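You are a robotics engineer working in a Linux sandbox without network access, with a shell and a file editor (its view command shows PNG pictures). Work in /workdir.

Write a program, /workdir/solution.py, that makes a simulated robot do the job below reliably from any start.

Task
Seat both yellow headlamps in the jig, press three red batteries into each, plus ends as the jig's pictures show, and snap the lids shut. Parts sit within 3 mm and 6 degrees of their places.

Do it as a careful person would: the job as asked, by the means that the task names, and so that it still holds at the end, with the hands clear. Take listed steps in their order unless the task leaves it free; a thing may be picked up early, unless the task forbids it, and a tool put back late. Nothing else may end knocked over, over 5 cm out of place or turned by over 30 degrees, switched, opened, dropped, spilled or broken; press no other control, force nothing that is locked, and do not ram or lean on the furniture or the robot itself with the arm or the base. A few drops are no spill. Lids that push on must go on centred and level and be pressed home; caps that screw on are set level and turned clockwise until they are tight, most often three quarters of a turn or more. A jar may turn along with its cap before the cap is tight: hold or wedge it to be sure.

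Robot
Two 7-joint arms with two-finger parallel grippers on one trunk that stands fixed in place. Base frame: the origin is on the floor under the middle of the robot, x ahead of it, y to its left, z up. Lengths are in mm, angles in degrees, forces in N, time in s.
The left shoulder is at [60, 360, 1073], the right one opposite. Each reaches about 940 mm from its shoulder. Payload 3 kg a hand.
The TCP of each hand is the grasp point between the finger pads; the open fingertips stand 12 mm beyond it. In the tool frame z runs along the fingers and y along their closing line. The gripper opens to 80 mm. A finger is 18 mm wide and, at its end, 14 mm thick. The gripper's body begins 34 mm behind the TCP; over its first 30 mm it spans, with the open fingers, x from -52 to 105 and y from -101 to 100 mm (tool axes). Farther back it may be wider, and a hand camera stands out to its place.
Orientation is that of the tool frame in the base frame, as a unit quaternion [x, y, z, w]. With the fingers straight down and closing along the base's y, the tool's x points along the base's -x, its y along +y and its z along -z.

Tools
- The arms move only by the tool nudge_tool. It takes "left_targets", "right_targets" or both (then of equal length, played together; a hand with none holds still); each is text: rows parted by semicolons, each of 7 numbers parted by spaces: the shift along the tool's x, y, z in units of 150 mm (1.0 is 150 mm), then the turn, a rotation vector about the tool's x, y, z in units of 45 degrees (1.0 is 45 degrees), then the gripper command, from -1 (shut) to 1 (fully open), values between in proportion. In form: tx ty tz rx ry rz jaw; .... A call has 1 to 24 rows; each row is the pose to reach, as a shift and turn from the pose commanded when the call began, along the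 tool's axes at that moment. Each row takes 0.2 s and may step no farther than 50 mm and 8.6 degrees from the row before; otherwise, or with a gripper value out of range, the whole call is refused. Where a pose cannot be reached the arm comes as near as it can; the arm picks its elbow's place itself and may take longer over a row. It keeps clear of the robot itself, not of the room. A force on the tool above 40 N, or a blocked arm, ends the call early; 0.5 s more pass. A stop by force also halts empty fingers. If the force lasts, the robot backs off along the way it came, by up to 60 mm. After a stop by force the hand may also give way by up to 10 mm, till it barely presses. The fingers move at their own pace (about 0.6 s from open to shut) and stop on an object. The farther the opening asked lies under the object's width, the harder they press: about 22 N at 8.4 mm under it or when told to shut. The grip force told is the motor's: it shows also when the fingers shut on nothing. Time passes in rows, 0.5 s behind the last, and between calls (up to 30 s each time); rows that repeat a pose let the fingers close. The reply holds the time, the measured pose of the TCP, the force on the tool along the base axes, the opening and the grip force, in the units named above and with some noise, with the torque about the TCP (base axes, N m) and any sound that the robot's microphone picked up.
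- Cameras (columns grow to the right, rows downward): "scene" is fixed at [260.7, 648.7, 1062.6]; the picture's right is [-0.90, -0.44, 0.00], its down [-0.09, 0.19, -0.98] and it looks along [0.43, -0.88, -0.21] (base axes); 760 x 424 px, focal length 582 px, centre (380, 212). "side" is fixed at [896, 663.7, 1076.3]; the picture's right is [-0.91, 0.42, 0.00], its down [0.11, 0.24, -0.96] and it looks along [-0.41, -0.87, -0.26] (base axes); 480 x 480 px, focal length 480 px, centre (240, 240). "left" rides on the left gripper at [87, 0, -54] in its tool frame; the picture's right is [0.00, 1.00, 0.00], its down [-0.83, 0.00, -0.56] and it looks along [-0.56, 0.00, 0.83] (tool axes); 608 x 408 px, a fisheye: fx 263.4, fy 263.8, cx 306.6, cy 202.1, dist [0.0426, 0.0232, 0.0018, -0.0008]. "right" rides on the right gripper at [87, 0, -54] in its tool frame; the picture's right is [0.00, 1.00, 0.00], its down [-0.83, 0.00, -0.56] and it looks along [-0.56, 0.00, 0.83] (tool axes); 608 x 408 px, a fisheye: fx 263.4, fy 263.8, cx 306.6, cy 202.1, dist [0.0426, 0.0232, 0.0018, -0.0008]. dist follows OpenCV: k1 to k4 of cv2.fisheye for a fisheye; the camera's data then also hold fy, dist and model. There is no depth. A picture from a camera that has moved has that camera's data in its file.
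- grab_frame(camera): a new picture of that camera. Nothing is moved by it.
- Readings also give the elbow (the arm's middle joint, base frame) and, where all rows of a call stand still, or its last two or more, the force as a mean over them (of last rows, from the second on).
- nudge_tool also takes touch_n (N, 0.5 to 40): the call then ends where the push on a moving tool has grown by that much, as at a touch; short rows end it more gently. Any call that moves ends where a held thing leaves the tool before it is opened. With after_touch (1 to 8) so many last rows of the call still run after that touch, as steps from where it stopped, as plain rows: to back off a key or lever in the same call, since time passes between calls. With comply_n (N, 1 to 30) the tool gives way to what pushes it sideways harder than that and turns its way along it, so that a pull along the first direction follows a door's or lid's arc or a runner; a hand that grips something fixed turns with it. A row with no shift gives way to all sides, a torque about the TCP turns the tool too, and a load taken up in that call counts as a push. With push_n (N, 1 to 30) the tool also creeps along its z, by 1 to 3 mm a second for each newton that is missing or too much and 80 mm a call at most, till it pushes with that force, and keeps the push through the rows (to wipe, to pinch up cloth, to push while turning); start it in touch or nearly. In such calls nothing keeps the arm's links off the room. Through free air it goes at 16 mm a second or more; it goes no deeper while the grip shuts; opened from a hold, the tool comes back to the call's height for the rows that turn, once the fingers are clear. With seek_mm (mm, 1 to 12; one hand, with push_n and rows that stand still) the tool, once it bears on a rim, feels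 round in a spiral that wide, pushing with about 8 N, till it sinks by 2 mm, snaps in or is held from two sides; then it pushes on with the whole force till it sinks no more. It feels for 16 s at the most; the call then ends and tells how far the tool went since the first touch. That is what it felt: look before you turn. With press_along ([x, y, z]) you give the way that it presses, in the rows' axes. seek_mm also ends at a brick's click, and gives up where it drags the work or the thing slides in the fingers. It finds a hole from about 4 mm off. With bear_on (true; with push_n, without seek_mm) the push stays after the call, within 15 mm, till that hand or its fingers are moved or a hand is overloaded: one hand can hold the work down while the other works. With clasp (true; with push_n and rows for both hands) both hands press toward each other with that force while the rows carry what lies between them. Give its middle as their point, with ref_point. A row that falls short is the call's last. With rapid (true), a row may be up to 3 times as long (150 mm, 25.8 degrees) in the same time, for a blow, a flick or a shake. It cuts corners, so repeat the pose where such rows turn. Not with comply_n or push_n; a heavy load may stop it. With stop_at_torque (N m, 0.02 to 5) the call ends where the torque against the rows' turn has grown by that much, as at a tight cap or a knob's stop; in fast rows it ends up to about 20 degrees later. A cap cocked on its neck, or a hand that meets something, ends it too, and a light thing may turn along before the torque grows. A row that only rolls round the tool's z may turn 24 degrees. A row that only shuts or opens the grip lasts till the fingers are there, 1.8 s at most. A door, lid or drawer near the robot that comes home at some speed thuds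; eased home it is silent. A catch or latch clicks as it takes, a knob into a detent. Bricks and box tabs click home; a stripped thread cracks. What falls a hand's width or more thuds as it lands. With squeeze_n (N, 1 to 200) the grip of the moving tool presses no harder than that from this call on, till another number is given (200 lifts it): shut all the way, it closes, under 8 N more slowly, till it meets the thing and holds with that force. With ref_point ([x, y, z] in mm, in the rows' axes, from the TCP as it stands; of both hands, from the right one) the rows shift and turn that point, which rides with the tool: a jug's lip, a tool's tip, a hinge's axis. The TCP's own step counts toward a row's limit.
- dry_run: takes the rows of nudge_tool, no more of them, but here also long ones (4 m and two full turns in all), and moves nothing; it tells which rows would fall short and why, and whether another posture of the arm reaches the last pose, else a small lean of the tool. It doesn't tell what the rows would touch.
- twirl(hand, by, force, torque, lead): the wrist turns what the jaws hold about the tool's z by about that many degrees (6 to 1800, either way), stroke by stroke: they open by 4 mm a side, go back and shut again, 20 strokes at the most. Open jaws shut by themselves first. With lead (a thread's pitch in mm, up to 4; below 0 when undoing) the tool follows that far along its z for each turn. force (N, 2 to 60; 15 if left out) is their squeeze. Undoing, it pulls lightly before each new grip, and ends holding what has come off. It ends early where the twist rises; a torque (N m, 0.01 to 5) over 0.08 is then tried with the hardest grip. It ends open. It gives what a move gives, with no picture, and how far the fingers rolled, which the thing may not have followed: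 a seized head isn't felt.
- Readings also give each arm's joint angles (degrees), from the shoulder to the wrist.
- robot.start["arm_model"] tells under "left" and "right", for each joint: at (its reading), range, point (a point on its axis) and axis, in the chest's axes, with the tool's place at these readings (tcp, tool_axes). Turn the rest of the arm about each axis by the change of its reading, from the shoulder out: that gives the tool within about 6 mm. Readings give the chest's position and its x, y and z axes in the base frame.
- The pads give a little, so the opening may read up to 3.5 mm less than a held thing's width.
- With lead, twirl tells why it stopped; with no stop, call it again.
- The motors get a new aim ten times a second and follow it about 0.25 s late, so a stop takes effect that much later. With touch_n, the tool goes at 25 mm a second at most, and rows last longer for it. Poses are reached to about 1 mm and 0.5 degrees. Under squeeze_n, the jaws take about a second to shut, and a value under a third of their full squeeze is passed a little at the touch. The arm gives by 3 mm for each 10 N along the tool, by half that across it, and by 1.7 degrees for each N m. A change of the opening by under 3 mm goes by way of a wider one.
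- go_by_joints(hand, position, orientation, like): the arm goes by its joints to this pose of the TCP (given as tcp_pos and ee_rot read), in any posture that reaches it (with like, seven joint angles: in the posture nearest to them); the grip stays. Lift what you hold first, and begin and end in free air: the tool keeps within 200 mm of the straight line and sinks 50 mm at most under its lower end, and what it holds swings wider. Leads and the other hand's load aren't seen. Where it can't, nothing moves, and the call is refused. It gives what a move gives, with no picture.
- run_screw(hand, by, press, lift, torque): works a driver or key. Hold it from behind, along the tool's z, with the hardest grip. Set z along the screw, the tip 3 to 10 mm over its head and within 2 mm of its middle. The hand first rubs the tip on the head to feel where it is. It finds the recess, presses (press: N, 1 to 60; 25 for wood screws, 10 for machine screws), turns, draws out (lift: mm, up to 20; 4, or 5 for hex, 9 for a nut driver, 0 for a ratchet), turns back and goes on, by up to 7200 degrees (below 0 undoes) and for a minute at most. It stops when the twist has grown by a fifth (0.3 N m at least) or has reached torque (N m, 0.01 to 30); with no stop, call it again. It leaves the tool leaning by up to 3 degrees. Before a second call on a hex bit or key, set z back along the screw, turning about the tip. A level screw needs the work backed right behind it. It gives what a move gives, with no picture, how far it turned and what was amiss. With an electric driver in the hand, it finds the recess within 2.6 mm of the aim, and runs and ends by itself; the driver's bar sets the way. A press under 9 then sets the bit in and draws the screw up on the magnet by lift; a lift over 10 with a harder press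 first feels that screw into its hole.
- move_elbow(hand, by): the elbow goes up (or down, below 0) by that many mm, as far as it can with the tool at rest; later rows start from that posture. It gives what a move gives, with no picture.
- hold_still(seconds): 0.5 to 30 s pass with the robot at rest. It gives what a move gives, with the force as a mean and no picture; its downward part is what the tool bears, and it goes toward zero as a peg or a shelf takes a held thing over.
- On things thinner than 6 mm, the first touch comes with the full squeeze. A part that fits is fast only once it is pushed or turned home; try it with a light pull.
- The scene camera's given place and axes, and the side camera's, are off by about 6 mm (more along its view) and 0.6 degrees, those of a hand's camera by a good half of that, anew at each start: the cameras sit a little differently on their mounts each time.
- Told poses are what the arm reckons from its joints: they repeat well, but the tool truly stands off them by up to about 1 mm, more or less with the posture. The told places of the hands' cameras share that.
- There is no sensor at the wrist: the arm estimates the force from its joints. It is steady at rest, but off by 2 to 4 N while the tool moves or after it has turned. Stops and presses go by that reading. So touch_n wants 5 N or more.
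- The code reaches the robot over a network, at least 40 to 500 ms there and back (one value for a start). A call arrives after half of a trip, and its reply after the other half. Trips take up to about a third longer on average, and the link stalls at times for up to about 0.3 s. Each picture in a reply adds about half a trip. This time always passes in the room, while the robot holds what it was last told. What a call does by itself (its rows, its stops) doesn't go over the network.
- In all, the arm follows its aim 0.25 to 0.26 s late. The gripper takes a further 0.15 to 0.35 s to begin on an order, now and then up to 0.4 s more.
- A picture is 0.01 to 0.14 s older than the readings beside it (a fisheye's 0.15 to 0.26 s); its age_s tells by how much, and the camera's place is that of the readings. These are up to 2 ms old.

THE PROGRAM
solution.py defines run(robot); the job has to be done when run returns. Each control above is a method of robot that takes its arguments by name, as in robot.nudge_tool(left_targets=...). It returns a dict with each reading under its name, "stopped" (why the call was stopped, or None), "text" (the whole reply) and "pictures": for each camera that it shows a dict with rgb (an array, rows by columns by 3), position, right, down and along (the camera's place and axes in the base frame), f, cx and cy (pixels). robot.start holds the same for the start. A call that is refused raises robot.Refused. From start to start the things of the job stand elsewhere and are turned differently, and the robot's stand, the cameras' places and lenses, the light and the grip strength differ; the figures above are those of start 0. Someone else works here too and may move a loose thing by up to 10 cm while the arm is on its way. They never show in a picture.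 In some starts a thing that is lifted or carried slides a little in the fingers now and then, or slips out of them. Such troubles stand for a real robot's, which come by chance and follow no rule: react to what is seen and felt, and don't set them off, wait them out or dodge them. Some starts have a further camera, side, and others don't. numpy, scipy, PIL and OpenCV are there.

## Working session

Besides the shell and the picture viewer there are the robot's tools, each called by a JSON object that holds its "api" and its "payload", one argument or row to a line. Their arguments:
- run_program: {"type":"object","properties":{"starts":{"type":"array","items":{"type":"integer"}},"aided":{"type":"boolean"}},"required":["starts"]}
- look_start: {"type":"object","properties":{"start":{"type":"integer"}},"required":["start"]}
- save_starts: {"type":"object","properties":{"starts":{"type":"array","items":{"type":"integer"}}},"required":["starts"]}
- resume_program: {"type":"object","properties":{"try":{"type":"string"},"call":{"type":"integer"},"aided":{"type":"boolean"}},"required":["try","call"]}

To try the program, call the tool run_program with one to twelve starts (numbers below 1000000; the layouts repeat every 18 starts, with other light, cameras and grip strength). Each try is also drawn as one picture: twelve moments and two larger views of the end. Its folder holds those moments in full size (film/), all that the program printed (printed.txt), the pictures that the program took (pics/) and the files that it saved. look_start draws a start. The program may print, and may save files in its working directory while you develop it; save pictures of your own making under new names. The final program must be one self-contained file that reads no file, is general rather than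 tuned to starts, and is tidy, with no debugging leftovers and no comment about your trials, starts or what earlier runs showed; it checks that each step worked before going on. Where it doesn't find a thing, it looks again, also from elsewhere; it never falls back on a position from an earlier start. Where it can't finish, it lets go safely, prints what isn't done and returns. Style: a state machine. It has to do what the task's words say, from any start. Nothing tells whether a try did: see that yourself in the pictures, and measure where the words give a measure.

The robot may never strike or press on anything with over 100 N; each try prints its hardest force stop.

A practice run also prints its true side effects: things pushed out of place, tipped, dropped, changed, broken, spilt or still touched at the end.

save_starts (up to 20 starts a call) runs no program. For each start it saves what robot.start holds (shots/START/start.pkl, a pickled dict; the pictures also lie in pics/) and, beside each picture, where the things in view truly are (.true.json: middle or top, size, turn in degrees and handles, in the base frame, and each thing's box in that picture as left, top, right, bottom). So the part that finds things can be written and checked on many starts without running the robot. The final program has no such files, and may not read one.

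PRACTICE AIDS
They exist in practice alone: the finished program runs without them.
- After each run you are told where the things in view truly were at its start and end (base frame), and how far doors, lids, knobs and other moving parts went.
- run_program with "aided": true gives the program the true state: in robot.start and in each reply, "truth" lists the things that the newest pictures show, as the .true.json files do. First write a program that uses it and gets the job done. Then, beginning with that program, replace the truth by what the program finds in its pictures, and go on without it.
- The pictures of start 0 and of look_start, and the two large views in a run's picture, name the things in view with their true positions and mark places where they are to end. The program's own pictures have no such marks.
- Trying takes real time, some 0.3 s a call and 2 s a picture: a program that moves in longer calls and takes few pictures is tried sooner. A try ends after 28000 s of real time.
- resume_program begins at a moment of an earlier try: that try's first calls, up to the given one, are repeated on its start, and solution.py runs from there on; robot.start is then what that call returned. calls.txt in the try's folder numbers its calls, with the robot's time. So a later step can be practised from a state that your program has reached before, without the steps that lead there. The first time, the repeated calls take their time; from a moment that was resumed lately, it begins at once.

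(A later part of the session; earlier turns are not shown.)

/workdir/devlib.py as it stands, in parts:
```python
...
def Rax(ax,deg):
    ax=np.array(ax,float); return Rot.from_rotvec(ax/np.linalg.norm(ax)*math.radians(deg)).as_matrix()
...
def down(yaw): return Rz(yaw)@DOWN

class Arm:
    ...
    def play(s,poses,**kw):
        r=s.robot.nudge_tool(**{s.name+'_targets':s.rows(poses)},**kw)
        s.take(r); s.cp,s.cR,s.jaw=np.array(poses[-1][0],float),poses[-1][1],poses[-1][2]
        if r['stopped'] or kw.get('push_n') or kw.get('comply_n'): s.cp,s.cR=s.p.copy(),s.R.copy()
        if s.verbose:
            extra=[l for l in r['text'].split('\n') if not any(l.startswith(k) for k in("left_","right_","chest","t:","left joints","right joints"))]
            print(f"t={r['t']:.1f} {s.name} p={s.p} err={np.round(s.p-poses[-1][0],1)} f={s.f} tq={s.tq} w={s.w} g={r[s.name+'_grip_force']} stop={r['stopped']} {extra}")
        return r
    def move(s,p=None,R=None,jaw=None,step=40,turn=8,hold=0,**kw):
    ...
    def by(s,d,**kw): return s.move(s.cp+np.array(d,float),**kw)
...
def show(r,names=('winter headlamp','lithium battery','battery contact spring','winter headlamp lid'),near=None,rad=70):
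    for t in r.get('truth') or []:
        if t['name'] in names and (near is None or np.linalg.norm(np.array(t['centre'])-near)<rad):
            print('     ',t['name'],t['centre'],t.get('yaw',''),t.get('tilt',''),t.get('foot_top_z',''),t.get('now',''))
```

View /workdir/tmp/m.png

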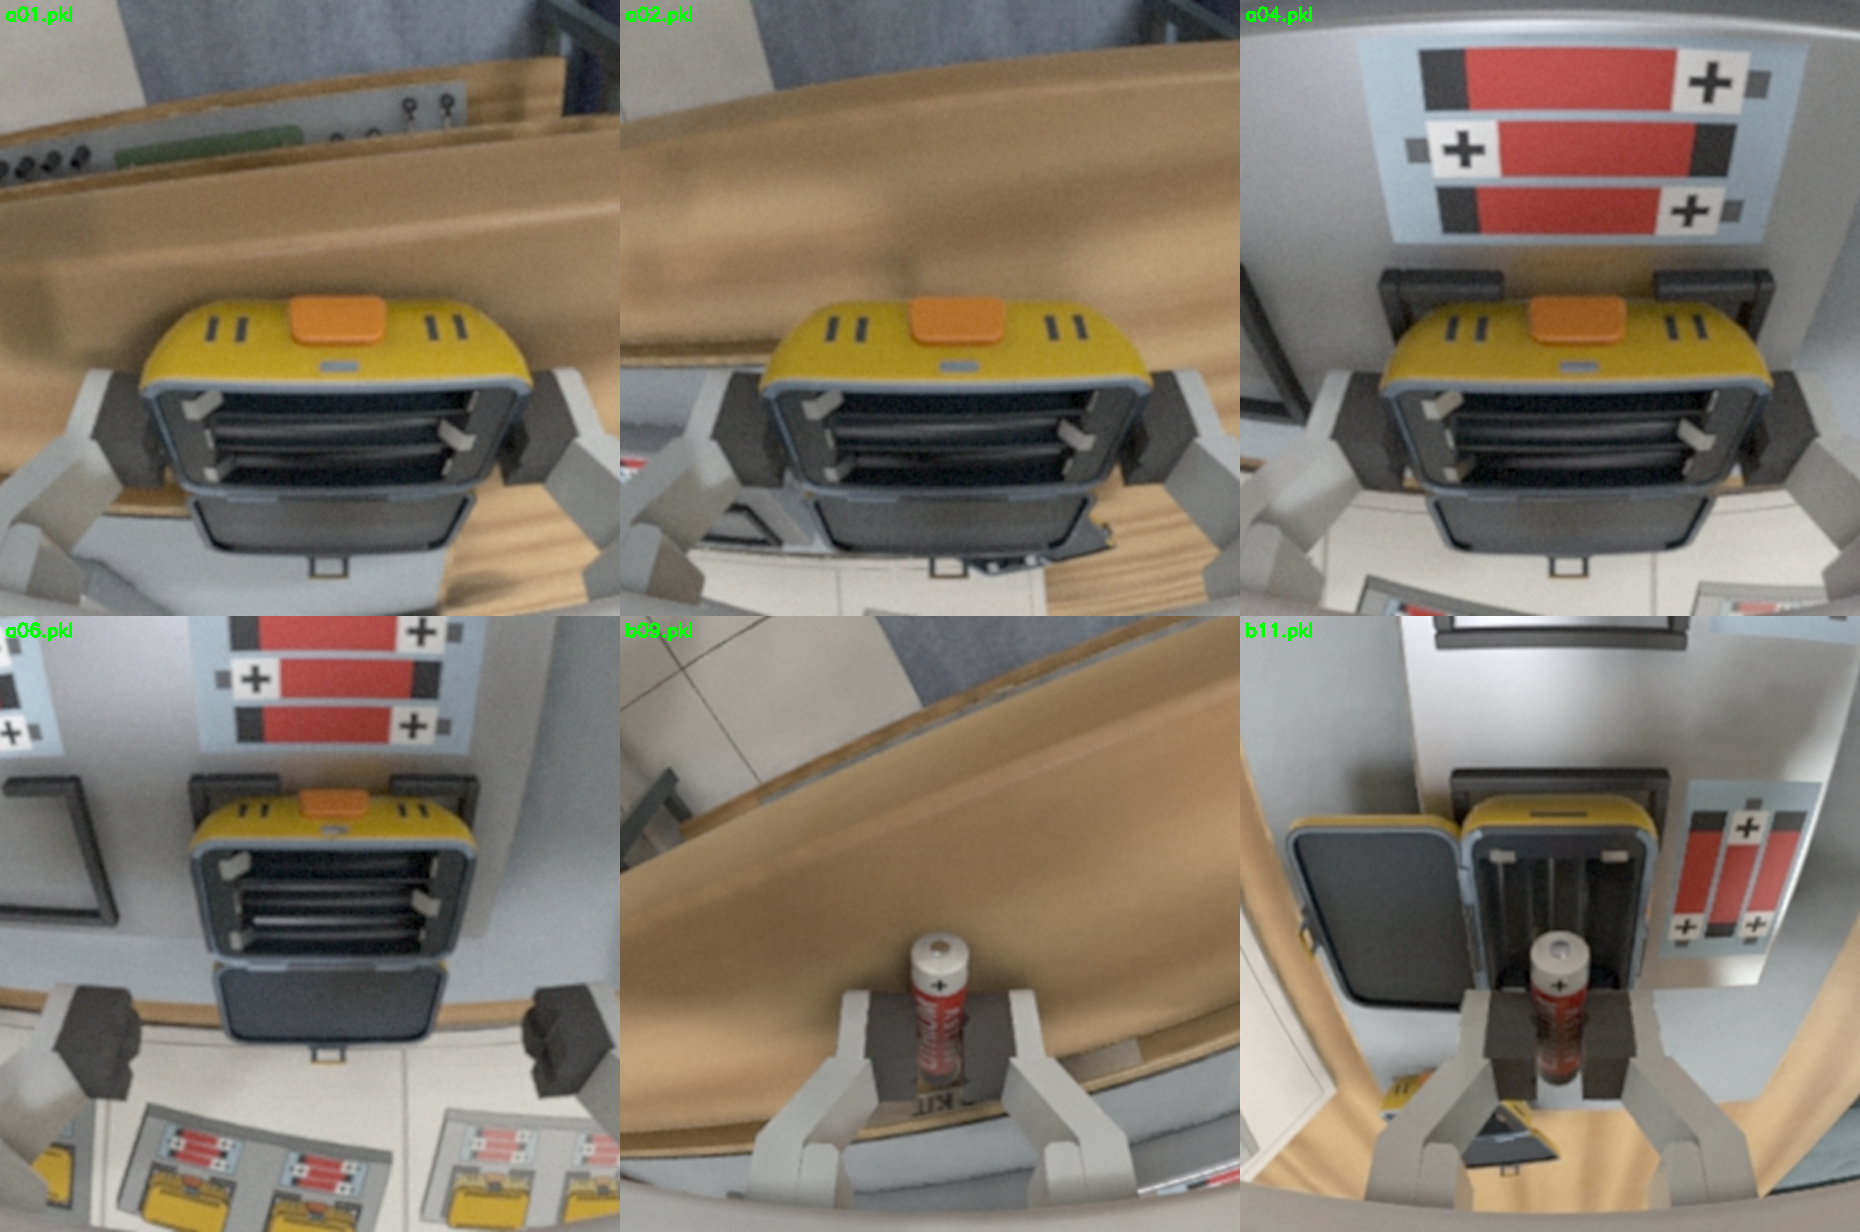

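```bash
cd /workdir; tail -3 runs/004_start0/calls.txt; cat > solution.py <<'EOF'
import sys,os
sys.path.insert(0,'/workdir')
from devlib import *
def run(robot):
    L=Arm(robot,'left'); R=Arm(robot,'right'); R.jaw=0
    R.cp=np.array([735.,-30,820]); R.cR=down(90)
    k=0
    def snap(a,tag,cam=None):
        nonlocal k; k+=1; r=a.snap(f'{tag}{k:02d}',cam); print('  snap',k); show(r,near=np.array([735,-30,780]),rad=30); return r
    R.move([735.2,-29.3,805],step=5,hold=2); snap(R,'a')
    R.move([735.2,-29.3,801],step=1,hold=2); snap(R,'a')
    R.move(jaw=16,hold=4); snap(R,'a')
    R.by([0,0,15],step=5,hold=2); snap(R,'a')
    R.by([0,40,0],step=15,hold=2,jaw=0); snap(R,'a')
    R.move([735.2,-20,812],hold=2)
    for z in np.arange(806,795,-1.):
        r=R.move([735.2,-20,z],step=2,hold=3); show(r,near=np.array([735,-30,780]),rad=30)
    snap(R,'a')
    R.move([735.2,10,815],step=8,hold=2); snap(R,'a')
EOF
```

```text
25 36.6 s grab_frame
26 40.9 s nudge_tool
27 41.1 s grab_frame
```

{"api": "resume_program", "payload": {
  "try": "004_start0",
  "call": 26,
  "aided": true
}}

```text
start 0: the program ran to its end; ended at 74 s after 25 calls; force stops 0; side effects: none; picture: runs/005_start0/film.png
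truly, at the start (base frame, mm): winter headlamp middle [568.0, 119.0, 750.0], turned 82.0 degrees; lithium battery middle [723.0, -392.0, 745.0], turned -98.0 degrees; lithium battery middle [568.0, -316.0, 745.0], turned 91.0 degrees; lithium battery middle [814.0, -192.0, 756.0], turned 16.0 degrees; winter headlamp middle [783.0, 120.0, 761.0], turned -159.0 degrees; lithium battery middle [581.0, -92.0, 745.0], turned 155.0 degrees; lithium battery middle [871.0, -311.0, 745.0], turned 83.0 degrees; lithium battery middle [650.0, -260.0, 756.0], turned -170.0 degrees; winter headlamp lid middle [608.0, 113.0, 757.0], turned to 180.0 degrees (shut 0.0, open 180.0); winter headlamp lid middle [768.0, 158.0, 768.0], turned to 180.0 degrees (shut 0.0, open 180.0); battery contact spring middle [576.0, 95.0, 757.0], slid to -0.0 (shut 0.0, open 3.0); headlamp button middle [546.0, 122.0, 749.0], slid to -0.0 (shut 0.0, open 2.0); lamp jig middle [718.0, -80.0, 762.0], turned -90.0 degrees; lamp kit board middle [725.0, -100.0, 751.0], turned -90.0 degrees
truly, at the end (base frame, mm): winter headlamp middle [735.0, -29.0, 777.0], turned 90.0 degrees; lithium battery middle [723.0, -392.0, 745.0], turned -98.0 degrees; lithium battery middle [568.0, -316.0, 745.0], turned 91.0 degrees; lithium battery middle [814.0, -192.0, 756.0], turned 16.0 degrees; winter headlamp middle [783.0, 120.0, 761.0], turned -159.0 degrees; lithium battery middle [736.0, -30.0, 782.0], turned -90.0 degrees; lithium battery middle [871.0, -311.0, 745.0], turned 83.0 degrees; lithium battery middle [650.0, -260.0, 756.0], turned -170.0 degrees; battery contact spring middle [735.0, -4.0, 784.0], slid to 1.4 (shut 0.0, open 3.0); headlamp button middle [714.0, -29.0, 776.0], slid to -0.0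 (shut 0.0, open 2.0); winter headlamp lid middle [777.0, -29.0, 784.0], turned to 180.0 degrees (shut 0.0, open 180.0); battery contact spring middle [747.0, -52.0, 784.0], slid to -0.0 (shut 0.0, open 3.0); battery contact spring middle [724.0, -52.0, 784.0], slid to -0.0 (shut 0.0, open 3.0); lamp jig middle [718.0, -80.0, 762.0], turned -90.0 degrees; headlamp button middle [791.0, 100.0, 760.0], slid to -0.0 (shut 0.0, open 2.0); lamp kit board middle [725.0, -100.0, 751.0], turned -90.0 degrees
truly, parts that move: winter headlamp lid turns from 0 (shut) to 180 (open) degrees: 180 at the start, 180 to 180 on the way, 180 at the end; winter headlamp lid turns from 0 (shut) to 180 (open) degrees: 180 at the start, 180 to 180 on the way, 180 at the end; battery contact spring slides from 0 (shut) to 3 (open) mm: -0 at the start, -0 to 1.4 on the way, -0 at the end; headlamp button slides from 0 (shut) to 2 (open) mm: -0 at the start, -0 to -0 on the way, -0 at the end; winter headlamp lid turns from 0 (shut) to 180 (open) degrees: 180 at the start, 180 to 180 on the way, 180 at the end; winter headlamp lid turns from 0 (shut) to 180 (open) degrees: 180 at the start, 180 to 180 on the way, 180 at the end; winter headlamp lid turns from 0 (shut) to 180 (open) degrees: 180 at the start, 180 to 180 on the way, 180 at the end; winter headlamp lid turns from 0 (shut) to 180 (open) degrees: 180 at the start, 180 to 180 on the way, 180 at the end
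[-0.54  0.21 -0.01] w=0.0 g=17.1 stop=None []
      winter headlamp [735.0, -30.0, 777.0] 90.0 0 [767.0, 788.0] 
      lithium battery [735.0, -31.0, 782.0] -90.0 0 [777.0, 787.0] 
      battery contact spring [724.0, -54.0, 784.0]    -0.0
      battery contact spring [747.0, -53.0, 784.0]    -0.0
t=66.7 right p=[735.2 -19.6 799.5] err=[0.  0.4 0.5] f=[-0.3  2.3  2. ] tq=[-0.58  0.16 -0.01] w=0.0 g=17.8 stop=None []
      winter headlamp [735.0, -30.0, 777.0] 90.0 0 [767.0, 788.0] 
      lithium battery [735.0, -31.0, 782.0] -90.0 0 [777.0, 787.0] 
      battery contact spring [724.0, -54.0, 784.0]    -0.0
      battery contact spring [747.0, -53.0, 784.0]    -0.0
t=68.2 right p=[735.2 -19.6 799.4] err=[0.  0.4 1.4] f=[-0.5  2.   3.2] tq=[-0.59  0.18 -0.03] w=0.0 g=17.5 stop=None []
      winter headlamp [735.0, -30.0, 777.0] 90.0 0 [767.0, 788.0] 
      lithium battery [735.0, -31.0, 782.0] -90.0 0 [777.0, 787.0] 
      battery contact spring [724.0, -54.0, 784.0]    -0.0
      battery contact spring [747.0, -53.0, 784.0]    -0.0
t=69.8 right p=[735.4 -19.5 799.3] err=[0.2 0.5 2.3] f=[-0.6  1.5  4.7] tq=[-0.55  0.21  0.01] w=0.0 g=17.6 stop=None []
      winter headlamp [735.0, -30.0, 777.0] 90.0 0 [767.0, 788.0] 
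      lithium battery [735.0, -31.0, 782.0] -90.0 1 [777.0, 787.0] 
      battery contact spring [724.0, -53.0, 784.0]    -0.0
      battery contact spring [747.0, -53.0, 784.0]    -0.0
t=71.4 right p=[735.9 -19.4 799.3] err=[0.7 0.6 3.3] f=[-1.3  0.8  6.3] tq=[-0.53  0.18 -0.02] w=0.0 g=17.2 stop=None []
      winter headlamp [736.0, -30.0, 777.0] 90.0 0 [767.0, 788.0] 
      lithium battery [736.0, -31.0, 782.0] -90.0 2 [777.0, 787.0] 
      battery contact spring [747.0, -53.0, 784.0]    -0.0
      battery contact spring [724.0, -53.0, 784.0]    -0.0
  snap 6
      winter headlamp [736.0, -30.0, 777.0] 90.0 0 [767.0, 788.0] 
      lithium battery [736.0, -31.0, 782.0] -90.0 2 [777.0, 787.0] 
      battery contact spring [747.0, -53.0, 784.0]    -0.0
      battery contact spring [724.0, -53.0, 784.0]    -0.0
t=73.9 right p=[735.7  10.  814.9] err=[ 0.5  0.  -0.1] f=[ 1.1  0.2 -0.6] tq=[-0.5   0.31 -0.08] w=0.0 g=18.0 stop=None []
  snap 7
      winter headlamp [735.0, -29.0, 777.0] 90.0 0 [767.0, 788.0] 
      lithium battery [736.0, -30.0, 782.0] -90.0 0 [777.0, 787.0] 
      battery contact spring [735.0, -4.0, 784.0]    1.4
      battery contact spring [747.0, -52.0, 784.0]    -0.0
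      battery contact spring [724.0, -52.0, 784.0]    -0.0
```

```bash
cd /workdir; grep -E "^t=|lithium|snap" runs/005_start0/printed.txt | cut -c1-200 ; python3 mont.py runs/005_start0/a0{2,3,4,5,6,7}.pkl -c 3 -s 2.6 -x 190 130 430 380 -g .7
```

```text
t=42.8 right p=[735.1 -29.6 805.3] err=[-0.1 -0.3  0.3] f=[-0.3  1.5 -0.9] tq=[-0.53  0.26  0.1 ] w=8.9 g=22.2 stop=None []
  snap 1
      lithium battery [735.0, -30.0, 795.0] -90.0 1 [790.0, 800.0] 
t=45.1 right p=[735.2 -29.7 801.4] err=[ 0.  -0.4  0.4] f=[-0.3  0.4 -0.8] tq=[-0.4   0.2   0.22] w=8.9 g=22.1 stop=None []
  snap 2
      lithium battery [735.0, -30.0, 792.0] -90.0 1 [786.0, 797.0] 
t=47.9 right p=[735.2 -29.7 801.4] err=[ 0.  -0.4  0.4] f=[ 0.1  0.5 -1.4] tq=[-0.34  0.26  0.18] w=16.0 g=0.0 stop=None []
  snap 3
      lithium battery [735.0, -31.0, 786.0] -90.0 11 [777.0, 796.0] 
t=50.0 right p=[735.6 -29.5 816.2] err=[ 0.4 -0.2  0.2] f=[-0.1 -0.3 -1.9] tq=[-0.26  0.33 -0.17] w=16.0 g=0.0 stop=None []
  snap 4
      lithium battery [735.0, -31.0, 786.0] -90.0 11 [777.0, 796.0] 
t=52.1 right p=[735.   10.6 815.6] err=[-0.2 -0.1 -0.4] f=[1.4 2.2 0.2] tq=[-0.61  0.34 -0.07] w=0.0 g=17.2 stop=None []
  snap 5
      lithium battery [735.0, -31.0, 786.0] -90.0 11 [777.0, 796.0] 
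t=53.8 right p=[735.1 -19.9 812.3] err=[-0.1  0.1  0.3] f=[-0.7  2.7 -0.3] tq=[-0.64  0.34  0.03] w=0.0 g=17.5 stop=None []
t=55.8 right p=[735.3 -19.7 806.9] err=[0.1 0.3 0.9] f=[0.  1.7 3.4] tq=[-0.37  0.35  0.09] w=0.0 g=17.3 stop=None []
      lithium battery [735.0, -31.0, 786.0] -90.0 10 [777.0, 795.0] 
t=57.3 right p=[735.2 -19.9 805.8] err=[0.  0.1 0.8] f=[-0.2  1.6  3.3] tq=[-0.37  0.32  0.12] w=0.0 g=17.6 stop=None []
      lithium battery [735.0, -31.0, 785.0] -90.0 9 [777.0, 794.0] 
t=58.9 right p=[734.9 -19.7 803.5] err=[-0.3  0.3 -0.5] f=[ 0.8  1.  -0.6] tq=[-0.43  0.38  0.04] w=0.0 g=17.5 stop=None []
      lithium battery [735.0, -31.0, 783.0] -90.0 1 [777.0, 788.0] 
t=60.4 right p=[735.1 -19.8 803. ] err=[-0.1  0.2  0. ] f=[ 0.8  1.5 -0.5] tq=[-0.51  0.34  0.03] w=0.0 g=17.7 stop=None []
      lithium battery [735.0, -31.0, 783.0] -90.0 1 [777.0, 788.0] 
t=62.0 right p=[735.2 -19.7 801.9] err=[ 0.   0.3 -0.1] f=[0.4 1.8 0.1] tq=[-0.52  0.34  0.04] w=0.0 g=17.5 stop=None []
      lithium battery [735.0, -31.0, 783.0] -90.0 1 [777.0, 788.0] 
t=63.6 right p=[735.2 -19.7 801. ] err=[0.  0.3 0. ] f=[0.6 1.6 0.4] tq=[-0.48  0.35  0.02] w=0.0 g=17.4 stop=None []
      lithium battery [735.0, -31.0, 783.0] -90.0 1 [777.0, 788.0] 
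t=65.2 right p=[735.1 -19.6 799.8] err=[-0.1  0.4 -0.2] f=[-0.4  1.9  0.2] tq=[-0.54  0.21 -0.01] w=0.0 g=17.1 stop=None []
      lithium battery [735.0, -31.0, 782.0] -90.0 0 [777.0, 787.0] 
t=66.7 right p=[735.2 -19.6 799.5] err=[0.  0.4 0.5] f=[-0.3  2.3  2. ] tq=[-0.58  0.16 -0.01] w=0.0 g=17.8 stop=None []
      lithium battery [735.0, -31.0, 782.0] -90.0 0 [777.0, 787.0] 
t=68.2 right p=[735.2 -19.6 799.4] err=[0.  0.4 1.4] f=[-0.5  2.   3.2] tq=[-0.59  0.18 -0.03] w=0.0 g=17.5 stop=None []
      lithium battery [735.0, -31.0, 782.0] -90.0 0 [777.0, 787.0] 
t=69.8 right p=[735.4 -19.5 799.3] err=[0.2 0.5 2.3] f=[-0.6  1.5  4.7] tq=[-0.55  0.21  0.01] w=0.0 g=17.6 stop=None []
      lithium battery [735.0, -31.0, 782.0] -90.0 1 [777.0, 787.0] 
t=71.4 right p=[735.9 -19.4 799.3] err=[0.7 0.6 3.3] f=[-1.3  0.8  6.3] tq=[-0.53  0.18 -0.02] w=0.0 g=17.2 stop=None []
      lithium battery [736.0, -31.0, 782.0] -90.0 2 [777.0, 787.0] 
  snap 6
      lithium battery [736.0, -31.0, 782.0] -90.0 2 [777.0, 787.0] 
t=73.9 right p=[735.7  10.  814.9] err=[ 0.5  0.  -0.1] f=[ 1.1  0.2 -0.6] tq=[-0.5   0.31 -0.08] w=0.0 g=18.0 stop=None []
  snap 7
      lithium battery [736.0, -30.0, 782.0] -90.0 0 [777.0, 787.0] 
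```

View /workdir/tmp/m.png

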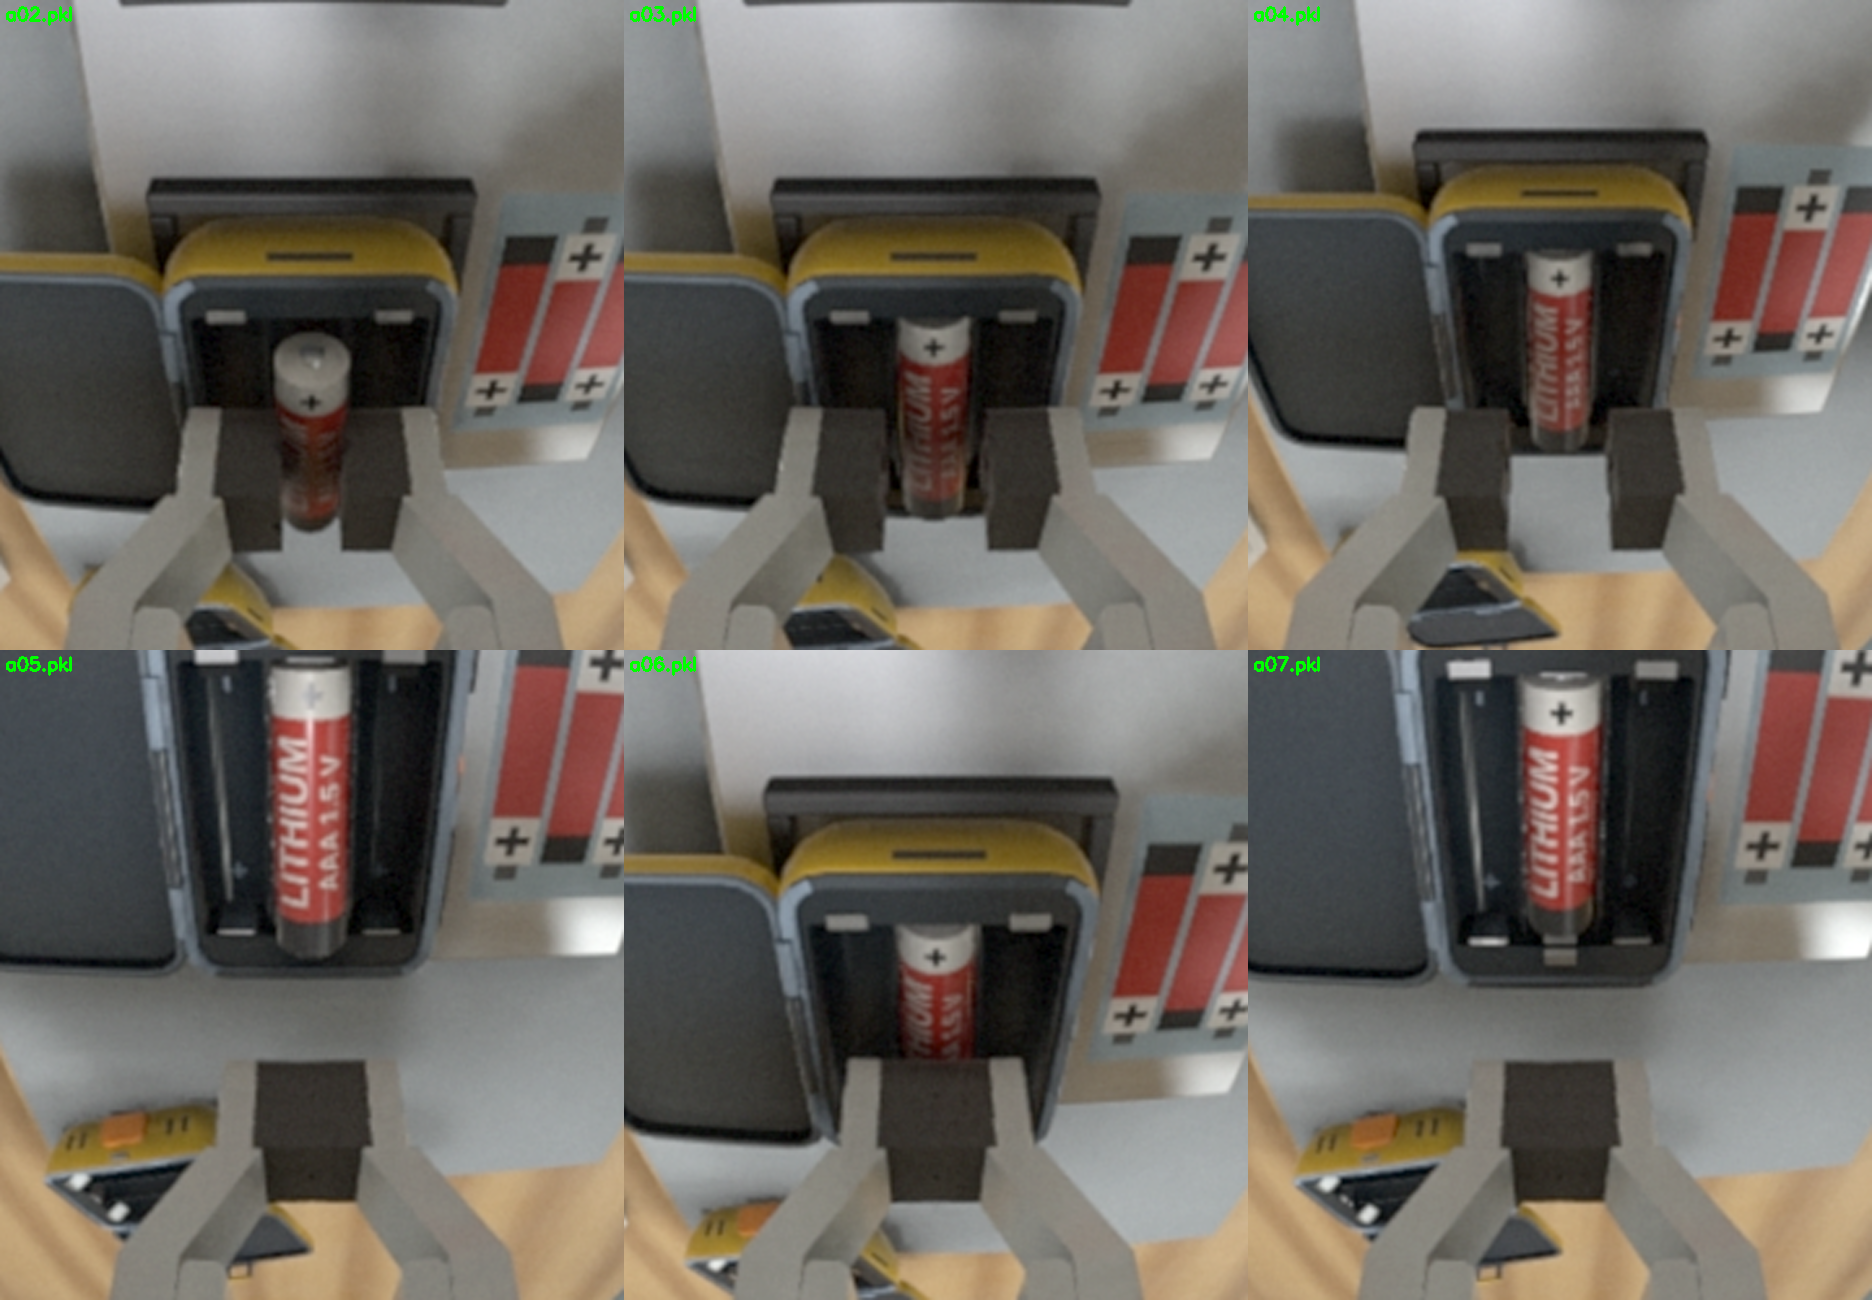

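```bash
cd /workdir; tail -2 runs/005_start0/calls.txt; cat > solution.py <<'EOF'
import sys,os
sys.path.insert(0,'/workdir')
from devlib import *
def run(robot):
    L=Arm(robot,'left'); R=Arm(robot,'right'); R.jaw=0
    R.cp=np.array([735.2,10,815]); R.cR=down(90)
    k=0; N=np.array([735,-30,780])
    def snap(a,tag,cam=None,rad=30):
        nonlocal k; k+=1; r=a.snap(f'{tag}{k:02d}',cam); print('  snap',k); show(r,near=N,rad=rad); return r
    R.move([700,-60,850],hold=0)
    R.move([568,-315.7,800],down(1),jaw=60,hold=1)
    R.move([568,-315.7,745.2+12-3.5],step=10,hold=2)
    R.move(jaw=0,hold=5); snap(R,'a')
    R.by([0,0,70],step=15,hold=1); snap(R,'a')
    R.move([723.7,-29.3,820],down(0),hold=2); snap(R,'a')
    R.move([723.7,-29.3,801],step=3,hold=2); snap(R,'a')
    R.move(jaw=52,hold=4); snap(R,'a')
    R.by([0,0,15],step=5,hold=2); snap(R,'a')
    R.move([723.7,-36,812],jaw=0,hold=4)
    R.move([723.7,-36,795],step=1,hold=2); snap(R,'a')
    R.move([723.7,-30,830],step=8,hold=2,jaw=80); snap(R,'a')
    # lid
    H=np.array([755.5,-28.7,788]); T=down(0)@Rax([0,1,0],-15)
    def at(a): 
        a=np.radians(a); u=np.array([-np.cos(a),0,np.sin(a)]); n=np.array([np.sin(a),0,np.cos(a)]); return H+28*u+3*n
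    R.move(at(180)+[0,0,30],T,hold=1); R.move(at(180),step=8,hold=2); snap(R,'l',rad=60)
    R.move(jaw=0,hold=8,squeeze_n=6); snap(R,'l',rad=60)
    for a0 in (180,150,120,90,60):
        R.play([(at(a),T,0) for a in np.arange(a0-6,a0-31,-6)]+[(at(a0-30),T,0)]); snap(R,'l',rad=60)
    R.move(jaw=80,hold=4); snap(R,'l',rad=60)
    R.by([0,0,30],step=10,hold=1); R.move([726,-28.7,830],down(0),jaw=0,hold=5,squeeze_n=200); snap(R,'l',rad=60)
    for z in (815,810,807,805,803,801,799,797):
        r=R.move([726,-28.7,z],step=1,hold=2); show(r,names=['winter headlamp lid','winter headlamp'],near=N)
    R.move([726,-28.7,830],step=8,hold=2); snap(R,'l',rad=60)
    R.move([780,-28.7,830],jaw=80,step=20,hold=2); snap(R,'l',rad=60); snap(R,'l','scene',rad=60)
EOF
```

```text
50 73.9 s nudge_tool
51 74.2 s grab_frame
```

{"api": "resume_program", "payload": {
  "try": "005_start0",
  "call": 50,
  "aided": true
}}

```text
start 0: the program ran to its end; ended at 153 s after 53 calls; force stops 0; side effects: none; picture: runs/006_start0/film.png
truly, at the start (base frame, mm): winter headlamp middle [568.0, 119.0, 750.0], turned 82.0 degrees; lithium battery middle [723.0, -392.0, 745.0], turned -98.0 degrees; lithium battery middle [568.0, -316.0, 745.0], turned 91.0 degrees; lithium battery middle [814.0, -192.0, 756.0], turned 16.0 degrees; winter headlamp middle [783.0, 120.0, 761.0], turned -159.0 degrees; lithium battery middle [581.0, -92.0, 745.0], turned 155.0 degrees; lithium battery middle [871.0, -311.0, 745.0], turned 83.0 degrees; lithium battery middle [650.0, -260.0, 756.0], turned -170.0 degrees; winter headlamp lid middle [608.0, 113.0, 757.0], turned to 180.0 degrees (shut 0.0, open 180.0); winter headlamp lid middle [768.0, 158.0, 768.0], turned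 to 180.0 degrees (shut 0.0, open 180.0); battery contact spring middle [576.0, 95.0, 757.0], slid to -0.0 (shut 0.0, open 3.0); headlamp button middle [546.0, 122.0, 749.0], slid to -0.0 (shut 0.0, open 2.0); lamp jig middle [718.0, -80.0, 762.0], turned -90.0 degrees; lamp kit board middle [725.0, -100.0, 751.0], turned -90.0 degrees
truly, at the end (base frame, mm): winter headlamp middle [684.0, -29.0, 777.0], turned 90.0 degrees; lithium battery middle [723.0, -392.0, 745.0], turned -98.0 degrees; lithium battery middle [672.0, -28.0, 782.0], turned 90.0 degrees; lithium battery middle [814.0, -192.0, 756.0], turned 16.0 degrees; winter headlamp middle [783.0, 120.0, 761.0], turned -159.0 degrees; lithium battery middle [685.0, -29.0, 782.0], turned -90.0 degrees; lithium battery middle [871.0, -311.0, 745.0], turned 83.0 degrees; lithium battery middle [650.0, -260.0, 756.0], turned -170.0 degrees; winter headlamp lid middle [726.0, -28.0, 784.0], turned to 180.0 degrees (shut 0.0, open 180.0); battery contact spring middle [696.0, -52.0, 784.0], slid to -0.0 (shut 0.0, open 3.0); lamp jig middle [718.0, -80.0, 762.0], turned -90.0 degrees; battery contact spring middle [684.0, -4.0, 784.0], slid to 1.4 (shut 0.0, open 3.0); battery contact spring middle [673.0, -53.0, 784.0], slid to 1.4 (shut 0.0, open 3.0); lamp kit board middle [725.0, -100.0, 751.0], turned -90.0 degrees; headlamp button middle [663.0, -29.0, 776.0], slid to -0.0 (shut 0.0, open 2.0); headlamp button middle [791.0, 100.0, 760.0], slid to -0.0 (shut 0.0, open 2.0)
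truly, parts that move: winter headlamp lid turns from 0 (shut) to 180 (open) degrees: 180 at the start, 180 to 180 on the way, 180 at the end; winter headlamp lid turns from 0 (shut) to 180 (open) degrees: 180 at the start, 180 to 180 on the way, 180 at the end; battery contact spring slides from 0 (shut) to 3 (open) mm: -0 at the start, -0 to 1.7 on the way, 1.4 at the end; headlamp button slides from 0 (shut) to 2 (open) mm: -0 at the start, -0 to -0 on the way, -0 at the end; winter headlamp lid turns from 0 (shut) to 180 (open) degrees: 180 at the start, 180 to 180 on the way, 180 at the end; winter headlamp lid turns from 0 (shut) to 180 (open) degrees: 180 at the start, 180 to 180 on the way, 180 at the end
] 
      winter headlamp lid [726.0, -28.0, 784.0]    180.0
t=141.7 right p=[726.4 -28.9 805.2] err=[ 0.4 -0.2  0.2] f=[0.2 0.8 1.1] tq=[-0.04  0.    0.02] w=0.0 g=15.9 stop=None []
      winter headlamp [685.0, -28.0, 777.0] 90.0 0 [767.0, 788.0] 
      winter headlamp lid [726.0, -28.0, 784.0]    180.0
t=143.2 right p=[726.6 -28.7 802.9] err=[ 0.6  0.  -0.1] f=[-0.4  0.6  1.5] tq=[-0.07 -0.1   0.09] w=0.0 g=16.4 stop=None []
      winter headlamp [685.0, -28.0, 777.0] 90.0 0 [767.0, 788.0] 
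      winter headlamp lid [726.0, -28.0, 784.0]    180.0
t=144.8 right p=[726.6 -29.  800.6] err=[ 0.6 -0.3 -0.4] f=[-0.5  1.2  1.8] tq=[-0.12 -0.11  0.11] w=0.0 g=15.7 stop=None []
      winter headlamp [685.0, -28.0, 777.0] 90.0 0 [767.0, 788.0] 
      winter headlamp lid [726.0, -28.0, 784.0]    180.0
t=146.4 right p=[726.7 -28.9 798.6] err=[ 0.7 -0.2 -0.4] f=[0.2 0.2 2. ] tq=[ 0.1  -0.03 -0.01] w=0.0 g=16.0 stop=None []
      winter headlamp [685.0, -28.0, 777.0] 90.0 0 [767.0, 788.0] 
      winter headlamp lid [726.0, -28.0, 784.0]    180.0
t=147.9 right p=[727.  -28.9 797.3] err=[ 1.  -0.2  0.3] f=[0.9 0.8 3.7] tq=[ 0.05 -0.02  0.  ] w=0.0 g=16.3 stop=None []
      winter headlamp [685.0, -28.0, 778.0] 90.0 1 [767.0, 789.0] 
      winter headlamp lid [726.0, -28.0, 784.0]    180.0
t=150.1 right p=[725.9 -28.5 830.1] err=[-0.1  0.2  0.1] f=[ 1.5 -0.1  1.7] tq=[ 0.04  0.19 -0.12] w=0.0 g=16.6 stop=None []
  snap 18
      winter headlamp [684.0, -29.0, 777.0] 90.0 0 [767.0, 788.0] 
      lithium battery [685.0, -29.0, 782.0] -90.0 0 [777.0, 787.0] 
      winter headlamp lid [726.0, -28.0, 784.0]    180.0
      battery contact spring [696.0, -52.0, 784.0]    -0.0
      battery contact spring [684.0, -4.0, 784.0]    1.4
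t=152.2 right p=[779.8 -28.5 830. ] err=[-0.2  0.2  0. ] f=[ 1.5 -0.1 -0.2] tq=[ 0.    0.24 -0.08] w=80.0 g=0.0 stop=None []
  snap 19
      winter headlamp [684.0, -29.0, 777.0] 90.0 0 [767.0, 788.0] 
      lithium battery [685.0, -29.0, 782.0] -90.0 0 [777.0, 787.0] 
      winter headlamp lid [726.0, -28.0, 784.0]    180.0
      battery contact spring [696.0, -52.0, 784.0]    -0.0
      battery contact spring [684.0, -4.0, 784.0]    1.4
  snap 20
      winter headlamp [684.0, -29.0, 777.0] 90.0 0 [767.0, 788.0] 
      lithium battery [685.0, -29.0, 782.0] -90.0 0 [777.0, 787.0] 
      winter headlamp lid [726.0, -28.0, 784.0]    180.0
      battery contact spring [696.0, -52.0, 784.0]    -0.0
      battery contact spring [684.0, -4.0, 784.0]    1.4
```

```bash
cd /workdir; grep -E "^t=|lithium|snap|headlamp" runs/006_start0/printed.txt | sed 's/tq=\[[^]]*\]//' | cut -c1-160 | head -90 ; python3 mont.py runs/006_start0/{a02,a04,a05,l09,l10,l11}.pkl -c 3 -s 2 -x 150 130 460 400 -g .7
```

```text
t=75.2 right p=[699.9 -60.1 849.4] err=[-0.1 -0.1 -0.6] f=[ 1.8  0.6 -0.6]  w=0.0 g=17.3 stop=None []
t=78.8 right p=[ 567.8 -315.5  799.9] err=[-0.2  0.2 -0.1] f=[1.7 0.6 0.5]  w=59.9 g=0.1 stop=None []
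t=80.9 right p=[ 568.1 -315.7  753.3] err=[ 0.1  0.  -0.4] f=[1.7 1.5 0.3]  w=59.9 g=0.1 stop=None []
t=83.3 right p=[ 568.1 -315.7  753.3] err=[ 0.1  0.  -0.4] f=[1.9 1.4 0.4]  w=43.9 g=22.2 stop=None []
  snap 1
      winter headlamp [735.0, -29.0, 777.0] 90.0 0 [767.0, 788.0] 
      lithium battery [736.0, -30.0, 782.0] -90.0 0 [777.0, 787.0] 
t=85.6 right p=[ 568.2 -315.4  823.7] err=[0.2 0.3 0. ] f=[ 1.5  1.1 -0.5]  w=43.9 g=21.6 stop=None []
  snap 2
      winter headlamp [735.0, -29.0, 777.0] 90.0 0 [767.0, 788.0] 
      lithium battery [736.0, -30.0, 782.0] -90.0 0 [777.0, 787.0] 
t=89.0 right p=[723.5 -29.2 820.3] err=[-0.2  0.1  0.3] f=[1.5 0.9 0.6]  w=43.9 g=21.9 stop=None []
  snap 3
      winter headlamp [735.0, -29.0, 777.0] 90.0 0 [767.0, 788.0] 
      lithium battery [736.0, -30.0, 782.0] -90.0 0 [777.0, 787.0] 
t=91.8 right p=[724.1 -29.2 800.9] err=[ 0.4  0.1 -0.1] f=[ 1.7 -0.5  0.2]  w=43.9 g=21.7 stop=None []
  snap 4
      winter headlamp [735.0, -29.0, 777.0] 90.0 0 [767.0, 788.0] 
      lithium battery [724.0, -29.0, 792.0] 90.0 0 [787.0, 797.0] 
      lithium battery [736.0, -30.0, 782.0] -90.0 0 [777.0, 787.0] 
t=94.3 right p=[724.  -29.2 800.7] err=[ 0.3  0.1 -0.3] f=[ 1.6 -0.2  0.9]  w=51.9 g=0.0 stop=None []
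  snap 5
      winter headlamp [735.0, -29.0, 777.0] 90.0 0 [767.0, 788.0] 
      lithium battery [723.0, -28.0, 786.0] 90.0 12 [777.0, 796.0] 
      lithium battery [736.0, -30.0, 782.0] -90.0 0 [777.0, 787.0] 
t=96.4 right p=[724.3 -29.  815.8] err=[ 0.6  0.3 -0.2] f=[ 1.2  1.4 -0.6]  w=51.9 g=0.1 stop=None []
  snap 6
      winter headlamp [735.0, -29.0, 777.0] 90.0 0 [767.0, 788.0] 
      lithium battery [723.0, -28.0, 786.0] 90.0 12 [777.0, 796.0] 
      lithium battery [736.0, -30.0, 782.0] -90.0 0 [777.0, 787.0] 
t=98.5 right p=[723.4 -36.2 811.9] err=[-0.3 -0.2 -0.1] f=[1.3 2.7 0.3]  w=0.0 g=17.6 stop=None []
t=103.1 right p=[724.4 -35.9 800. ] err=[0.7 0.1 5. ] f=[-2.4 -0.5 10.3]  w=0.0 g=16.9 stop=None []
  snap 7
      winter headlamp [736.0, -29.0, 777.0] 90.0 0 [767.0, 788.0] 
      lithium battery [723.0, -28.0, 782.0] 90.0 1 [777.0, 787.0] 
      lithium battery [736.0, -29.0, 782.0] -90.0 0 [777.0, 787.0] 
t=105.6 right p=[723.7 -29.7 830.5] err=[0.  0.3 0.5] f=[ 2.3  0.9 -1.3]  w=79.6 g=0.0 stop=None []
  snap 8
      winter headlamp [736.0, -29.0, 777.0] 90.0 0 [767.0, 788.0] 
      lithium battery [723.0, -28.0, 782.0] 90.0 1 [777.0, 787.0] 
      lithium battery [736.0, -29.0, 782.0] -90.0 0 [777.0, 787.0] 
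t=107.3 right p=[783.8 -28.1 814.6] err=[ 0.3  0.6 -0.4] f=[ 0.4  0.9 -0.1]  w=79.6 g=0.3 stop=None []
t=109.2 right p=[783.7 -28.5 785. ] err=[0.2 0.2 0. ] f=[ 0.  -0.2  2.6]  w=79.6 g=0.0 stop=None []
  snap 9
      winter headlamp [736.0, -29.0, 777.0] 90.0 0 [767.0, 788.0] 
      lithium battery [723.0, -28.0, 782.0] 90.0 1 [777.0, 787.0] 
      lithium battery [736.0, -29.0, 782.0] -90.0 0 [777.0, 787.0] 
      winter headlamp lid [777.0, -29.0, 784.0]    180.0
t=113.6 right p=[783.7 -28.5 785.1] err=[0.2 0.2 0.1] f=[-0.2  0.2  2.4]  w=65.5 g=6.8 stop=None []
  snap 10
      winter headlamp [736.0, -29.0, 777.0] 90.0 0 [767.0, 788.0] 
      lithium battery [723.0, -28.0, 782.0] 90.0 1 [777.0, 787.0] 
      lithium battery [736.0, -29.0, 782.0] -90.0 0 [777.0, 787.0] 
      winter headlamp lid [777.0, -29.0, 784.0]    180.0
t=115.9 right p=[781.7 -28.4 799. ] err=[ 0.5  0.3 -0.4] f=[ 1.9  0.7 -1.5]  w=65.5 g=7.0 stop=None []
  snap 11
      winter headlamp [733.0, -29.0, 791.0] 90.0 0 [781.0, 802.0] 
      lithium battery [721.0, -28.0, 796.0] 90.0 1 [791.0, 801.0] 
      lithium battery [734.0, -29.0, 796.0] -90.0 0 [791.0, 801.0] 
      winter headlamp lid [775.0, -28.0, 798.0]    180.0
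t=118.2 right p=[772.7 -28.7 810.8] err=[0.6 0.  0.1] f=[ 0.7 -0.1  0. ]  w=65.5 g=6.4 stop=None []
  snap 12
      winter headlamp [724.0, -29.0, 803.0] 90.0 0 [793.0, 814.0] 
      lithium battery [712.0, -28.0, 808.0] 90.0 1 [803.0, 813.0] 
      lithium battery [724.0, -30.0, 808.0] -90.0 0 [803.0, 813.0] 
      winter headlamp lid [765.0, -29.0, 810.0]    180.0
t=120.5 right p=[758.9 -28.2 816. ] err=[0.4 0.5 0. ] f=[ 2.6 -0.1  0.9]  w=65.5 g=6.5 stop=None []
  snap 13
      winter headlamp [710.0, -29.0, 808.0] 90.0 0 [798.0, 819.0] 
      lithium battery [698.0, -28.0, 813.0] 90.0 1 [808.0, 818.0] 
      lithium battery [711.0, -29.0, 813.0] -90.0 0 [808.0, 818.0] 
      winter headlamp lid [752.0, -28.0, 815.0]    180.0
t=122.8 right p=[744.4 -28.4 814.2] err=[0.3 0.3 0.5] f=[ 2.4  0.2 -0.5]  w=65.5 g=6.9 stop=None []
  snap 14
      winter headlamp [696.0, -29.0, 806.0] 90.0 0 [796.0, 817.0] 
      lithium battery [684.0, -28.0, 811.0] 90.0 1 [806.0, 816.0] 
      lithium battery [696.0, -30.0, 811.0] -90.0 0 [806.0, 816.0] 
      winter headlamp lid [737.0, -29.0, 813.0]    180.0
t=125.2 right p=[732.7 -28.1 804.7] err=[-0.1  0.6  0.1] f=[ 2.8  0.5 -1.5]  w=65.5 g=6.3 stop=None []
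  snap 15
      winter headlamp [684.0, -28.0, 797.0] 90.0 0 [786.0, 807.0] 
      lithium battery [685.0, -29.0, 802.0] -90.0 0 [797.0, 807.0] 
      winter headlamp lid [726.0, -28.0, 804.0]    180.0
t=127.7 right p=[732.7 -28.2 804.6] err=[-0.1  0.5  0. ] f=[ 3.   0.4 -1.1]  w=79.4 g=0.1 stop=None []
  snap 16
      winter headlamp [685.0, -28.0, 777.0] 90.0 0 [767.0, 788.0] 
      lithium battery [685.0, -29.0, 782.0] -90.0 0 [777.0, 787.0] 
      winter headlamp lid [726.0, -28.0, 784.0]    180.0
t=129.6 right p=[732.8 -28.8 834.3] err=[ 0.  -0.1 -0.3] f=[ 1.2  0.3 -0.2]  w=79.4 g=0.0 stop=None []
t=131.7 right p=[726.1 -28.7 830.1] err=[0.1 0.  0.1] f=[0.9 0.3 1.4]  w=0.0 g=16.2 stop=None []
```

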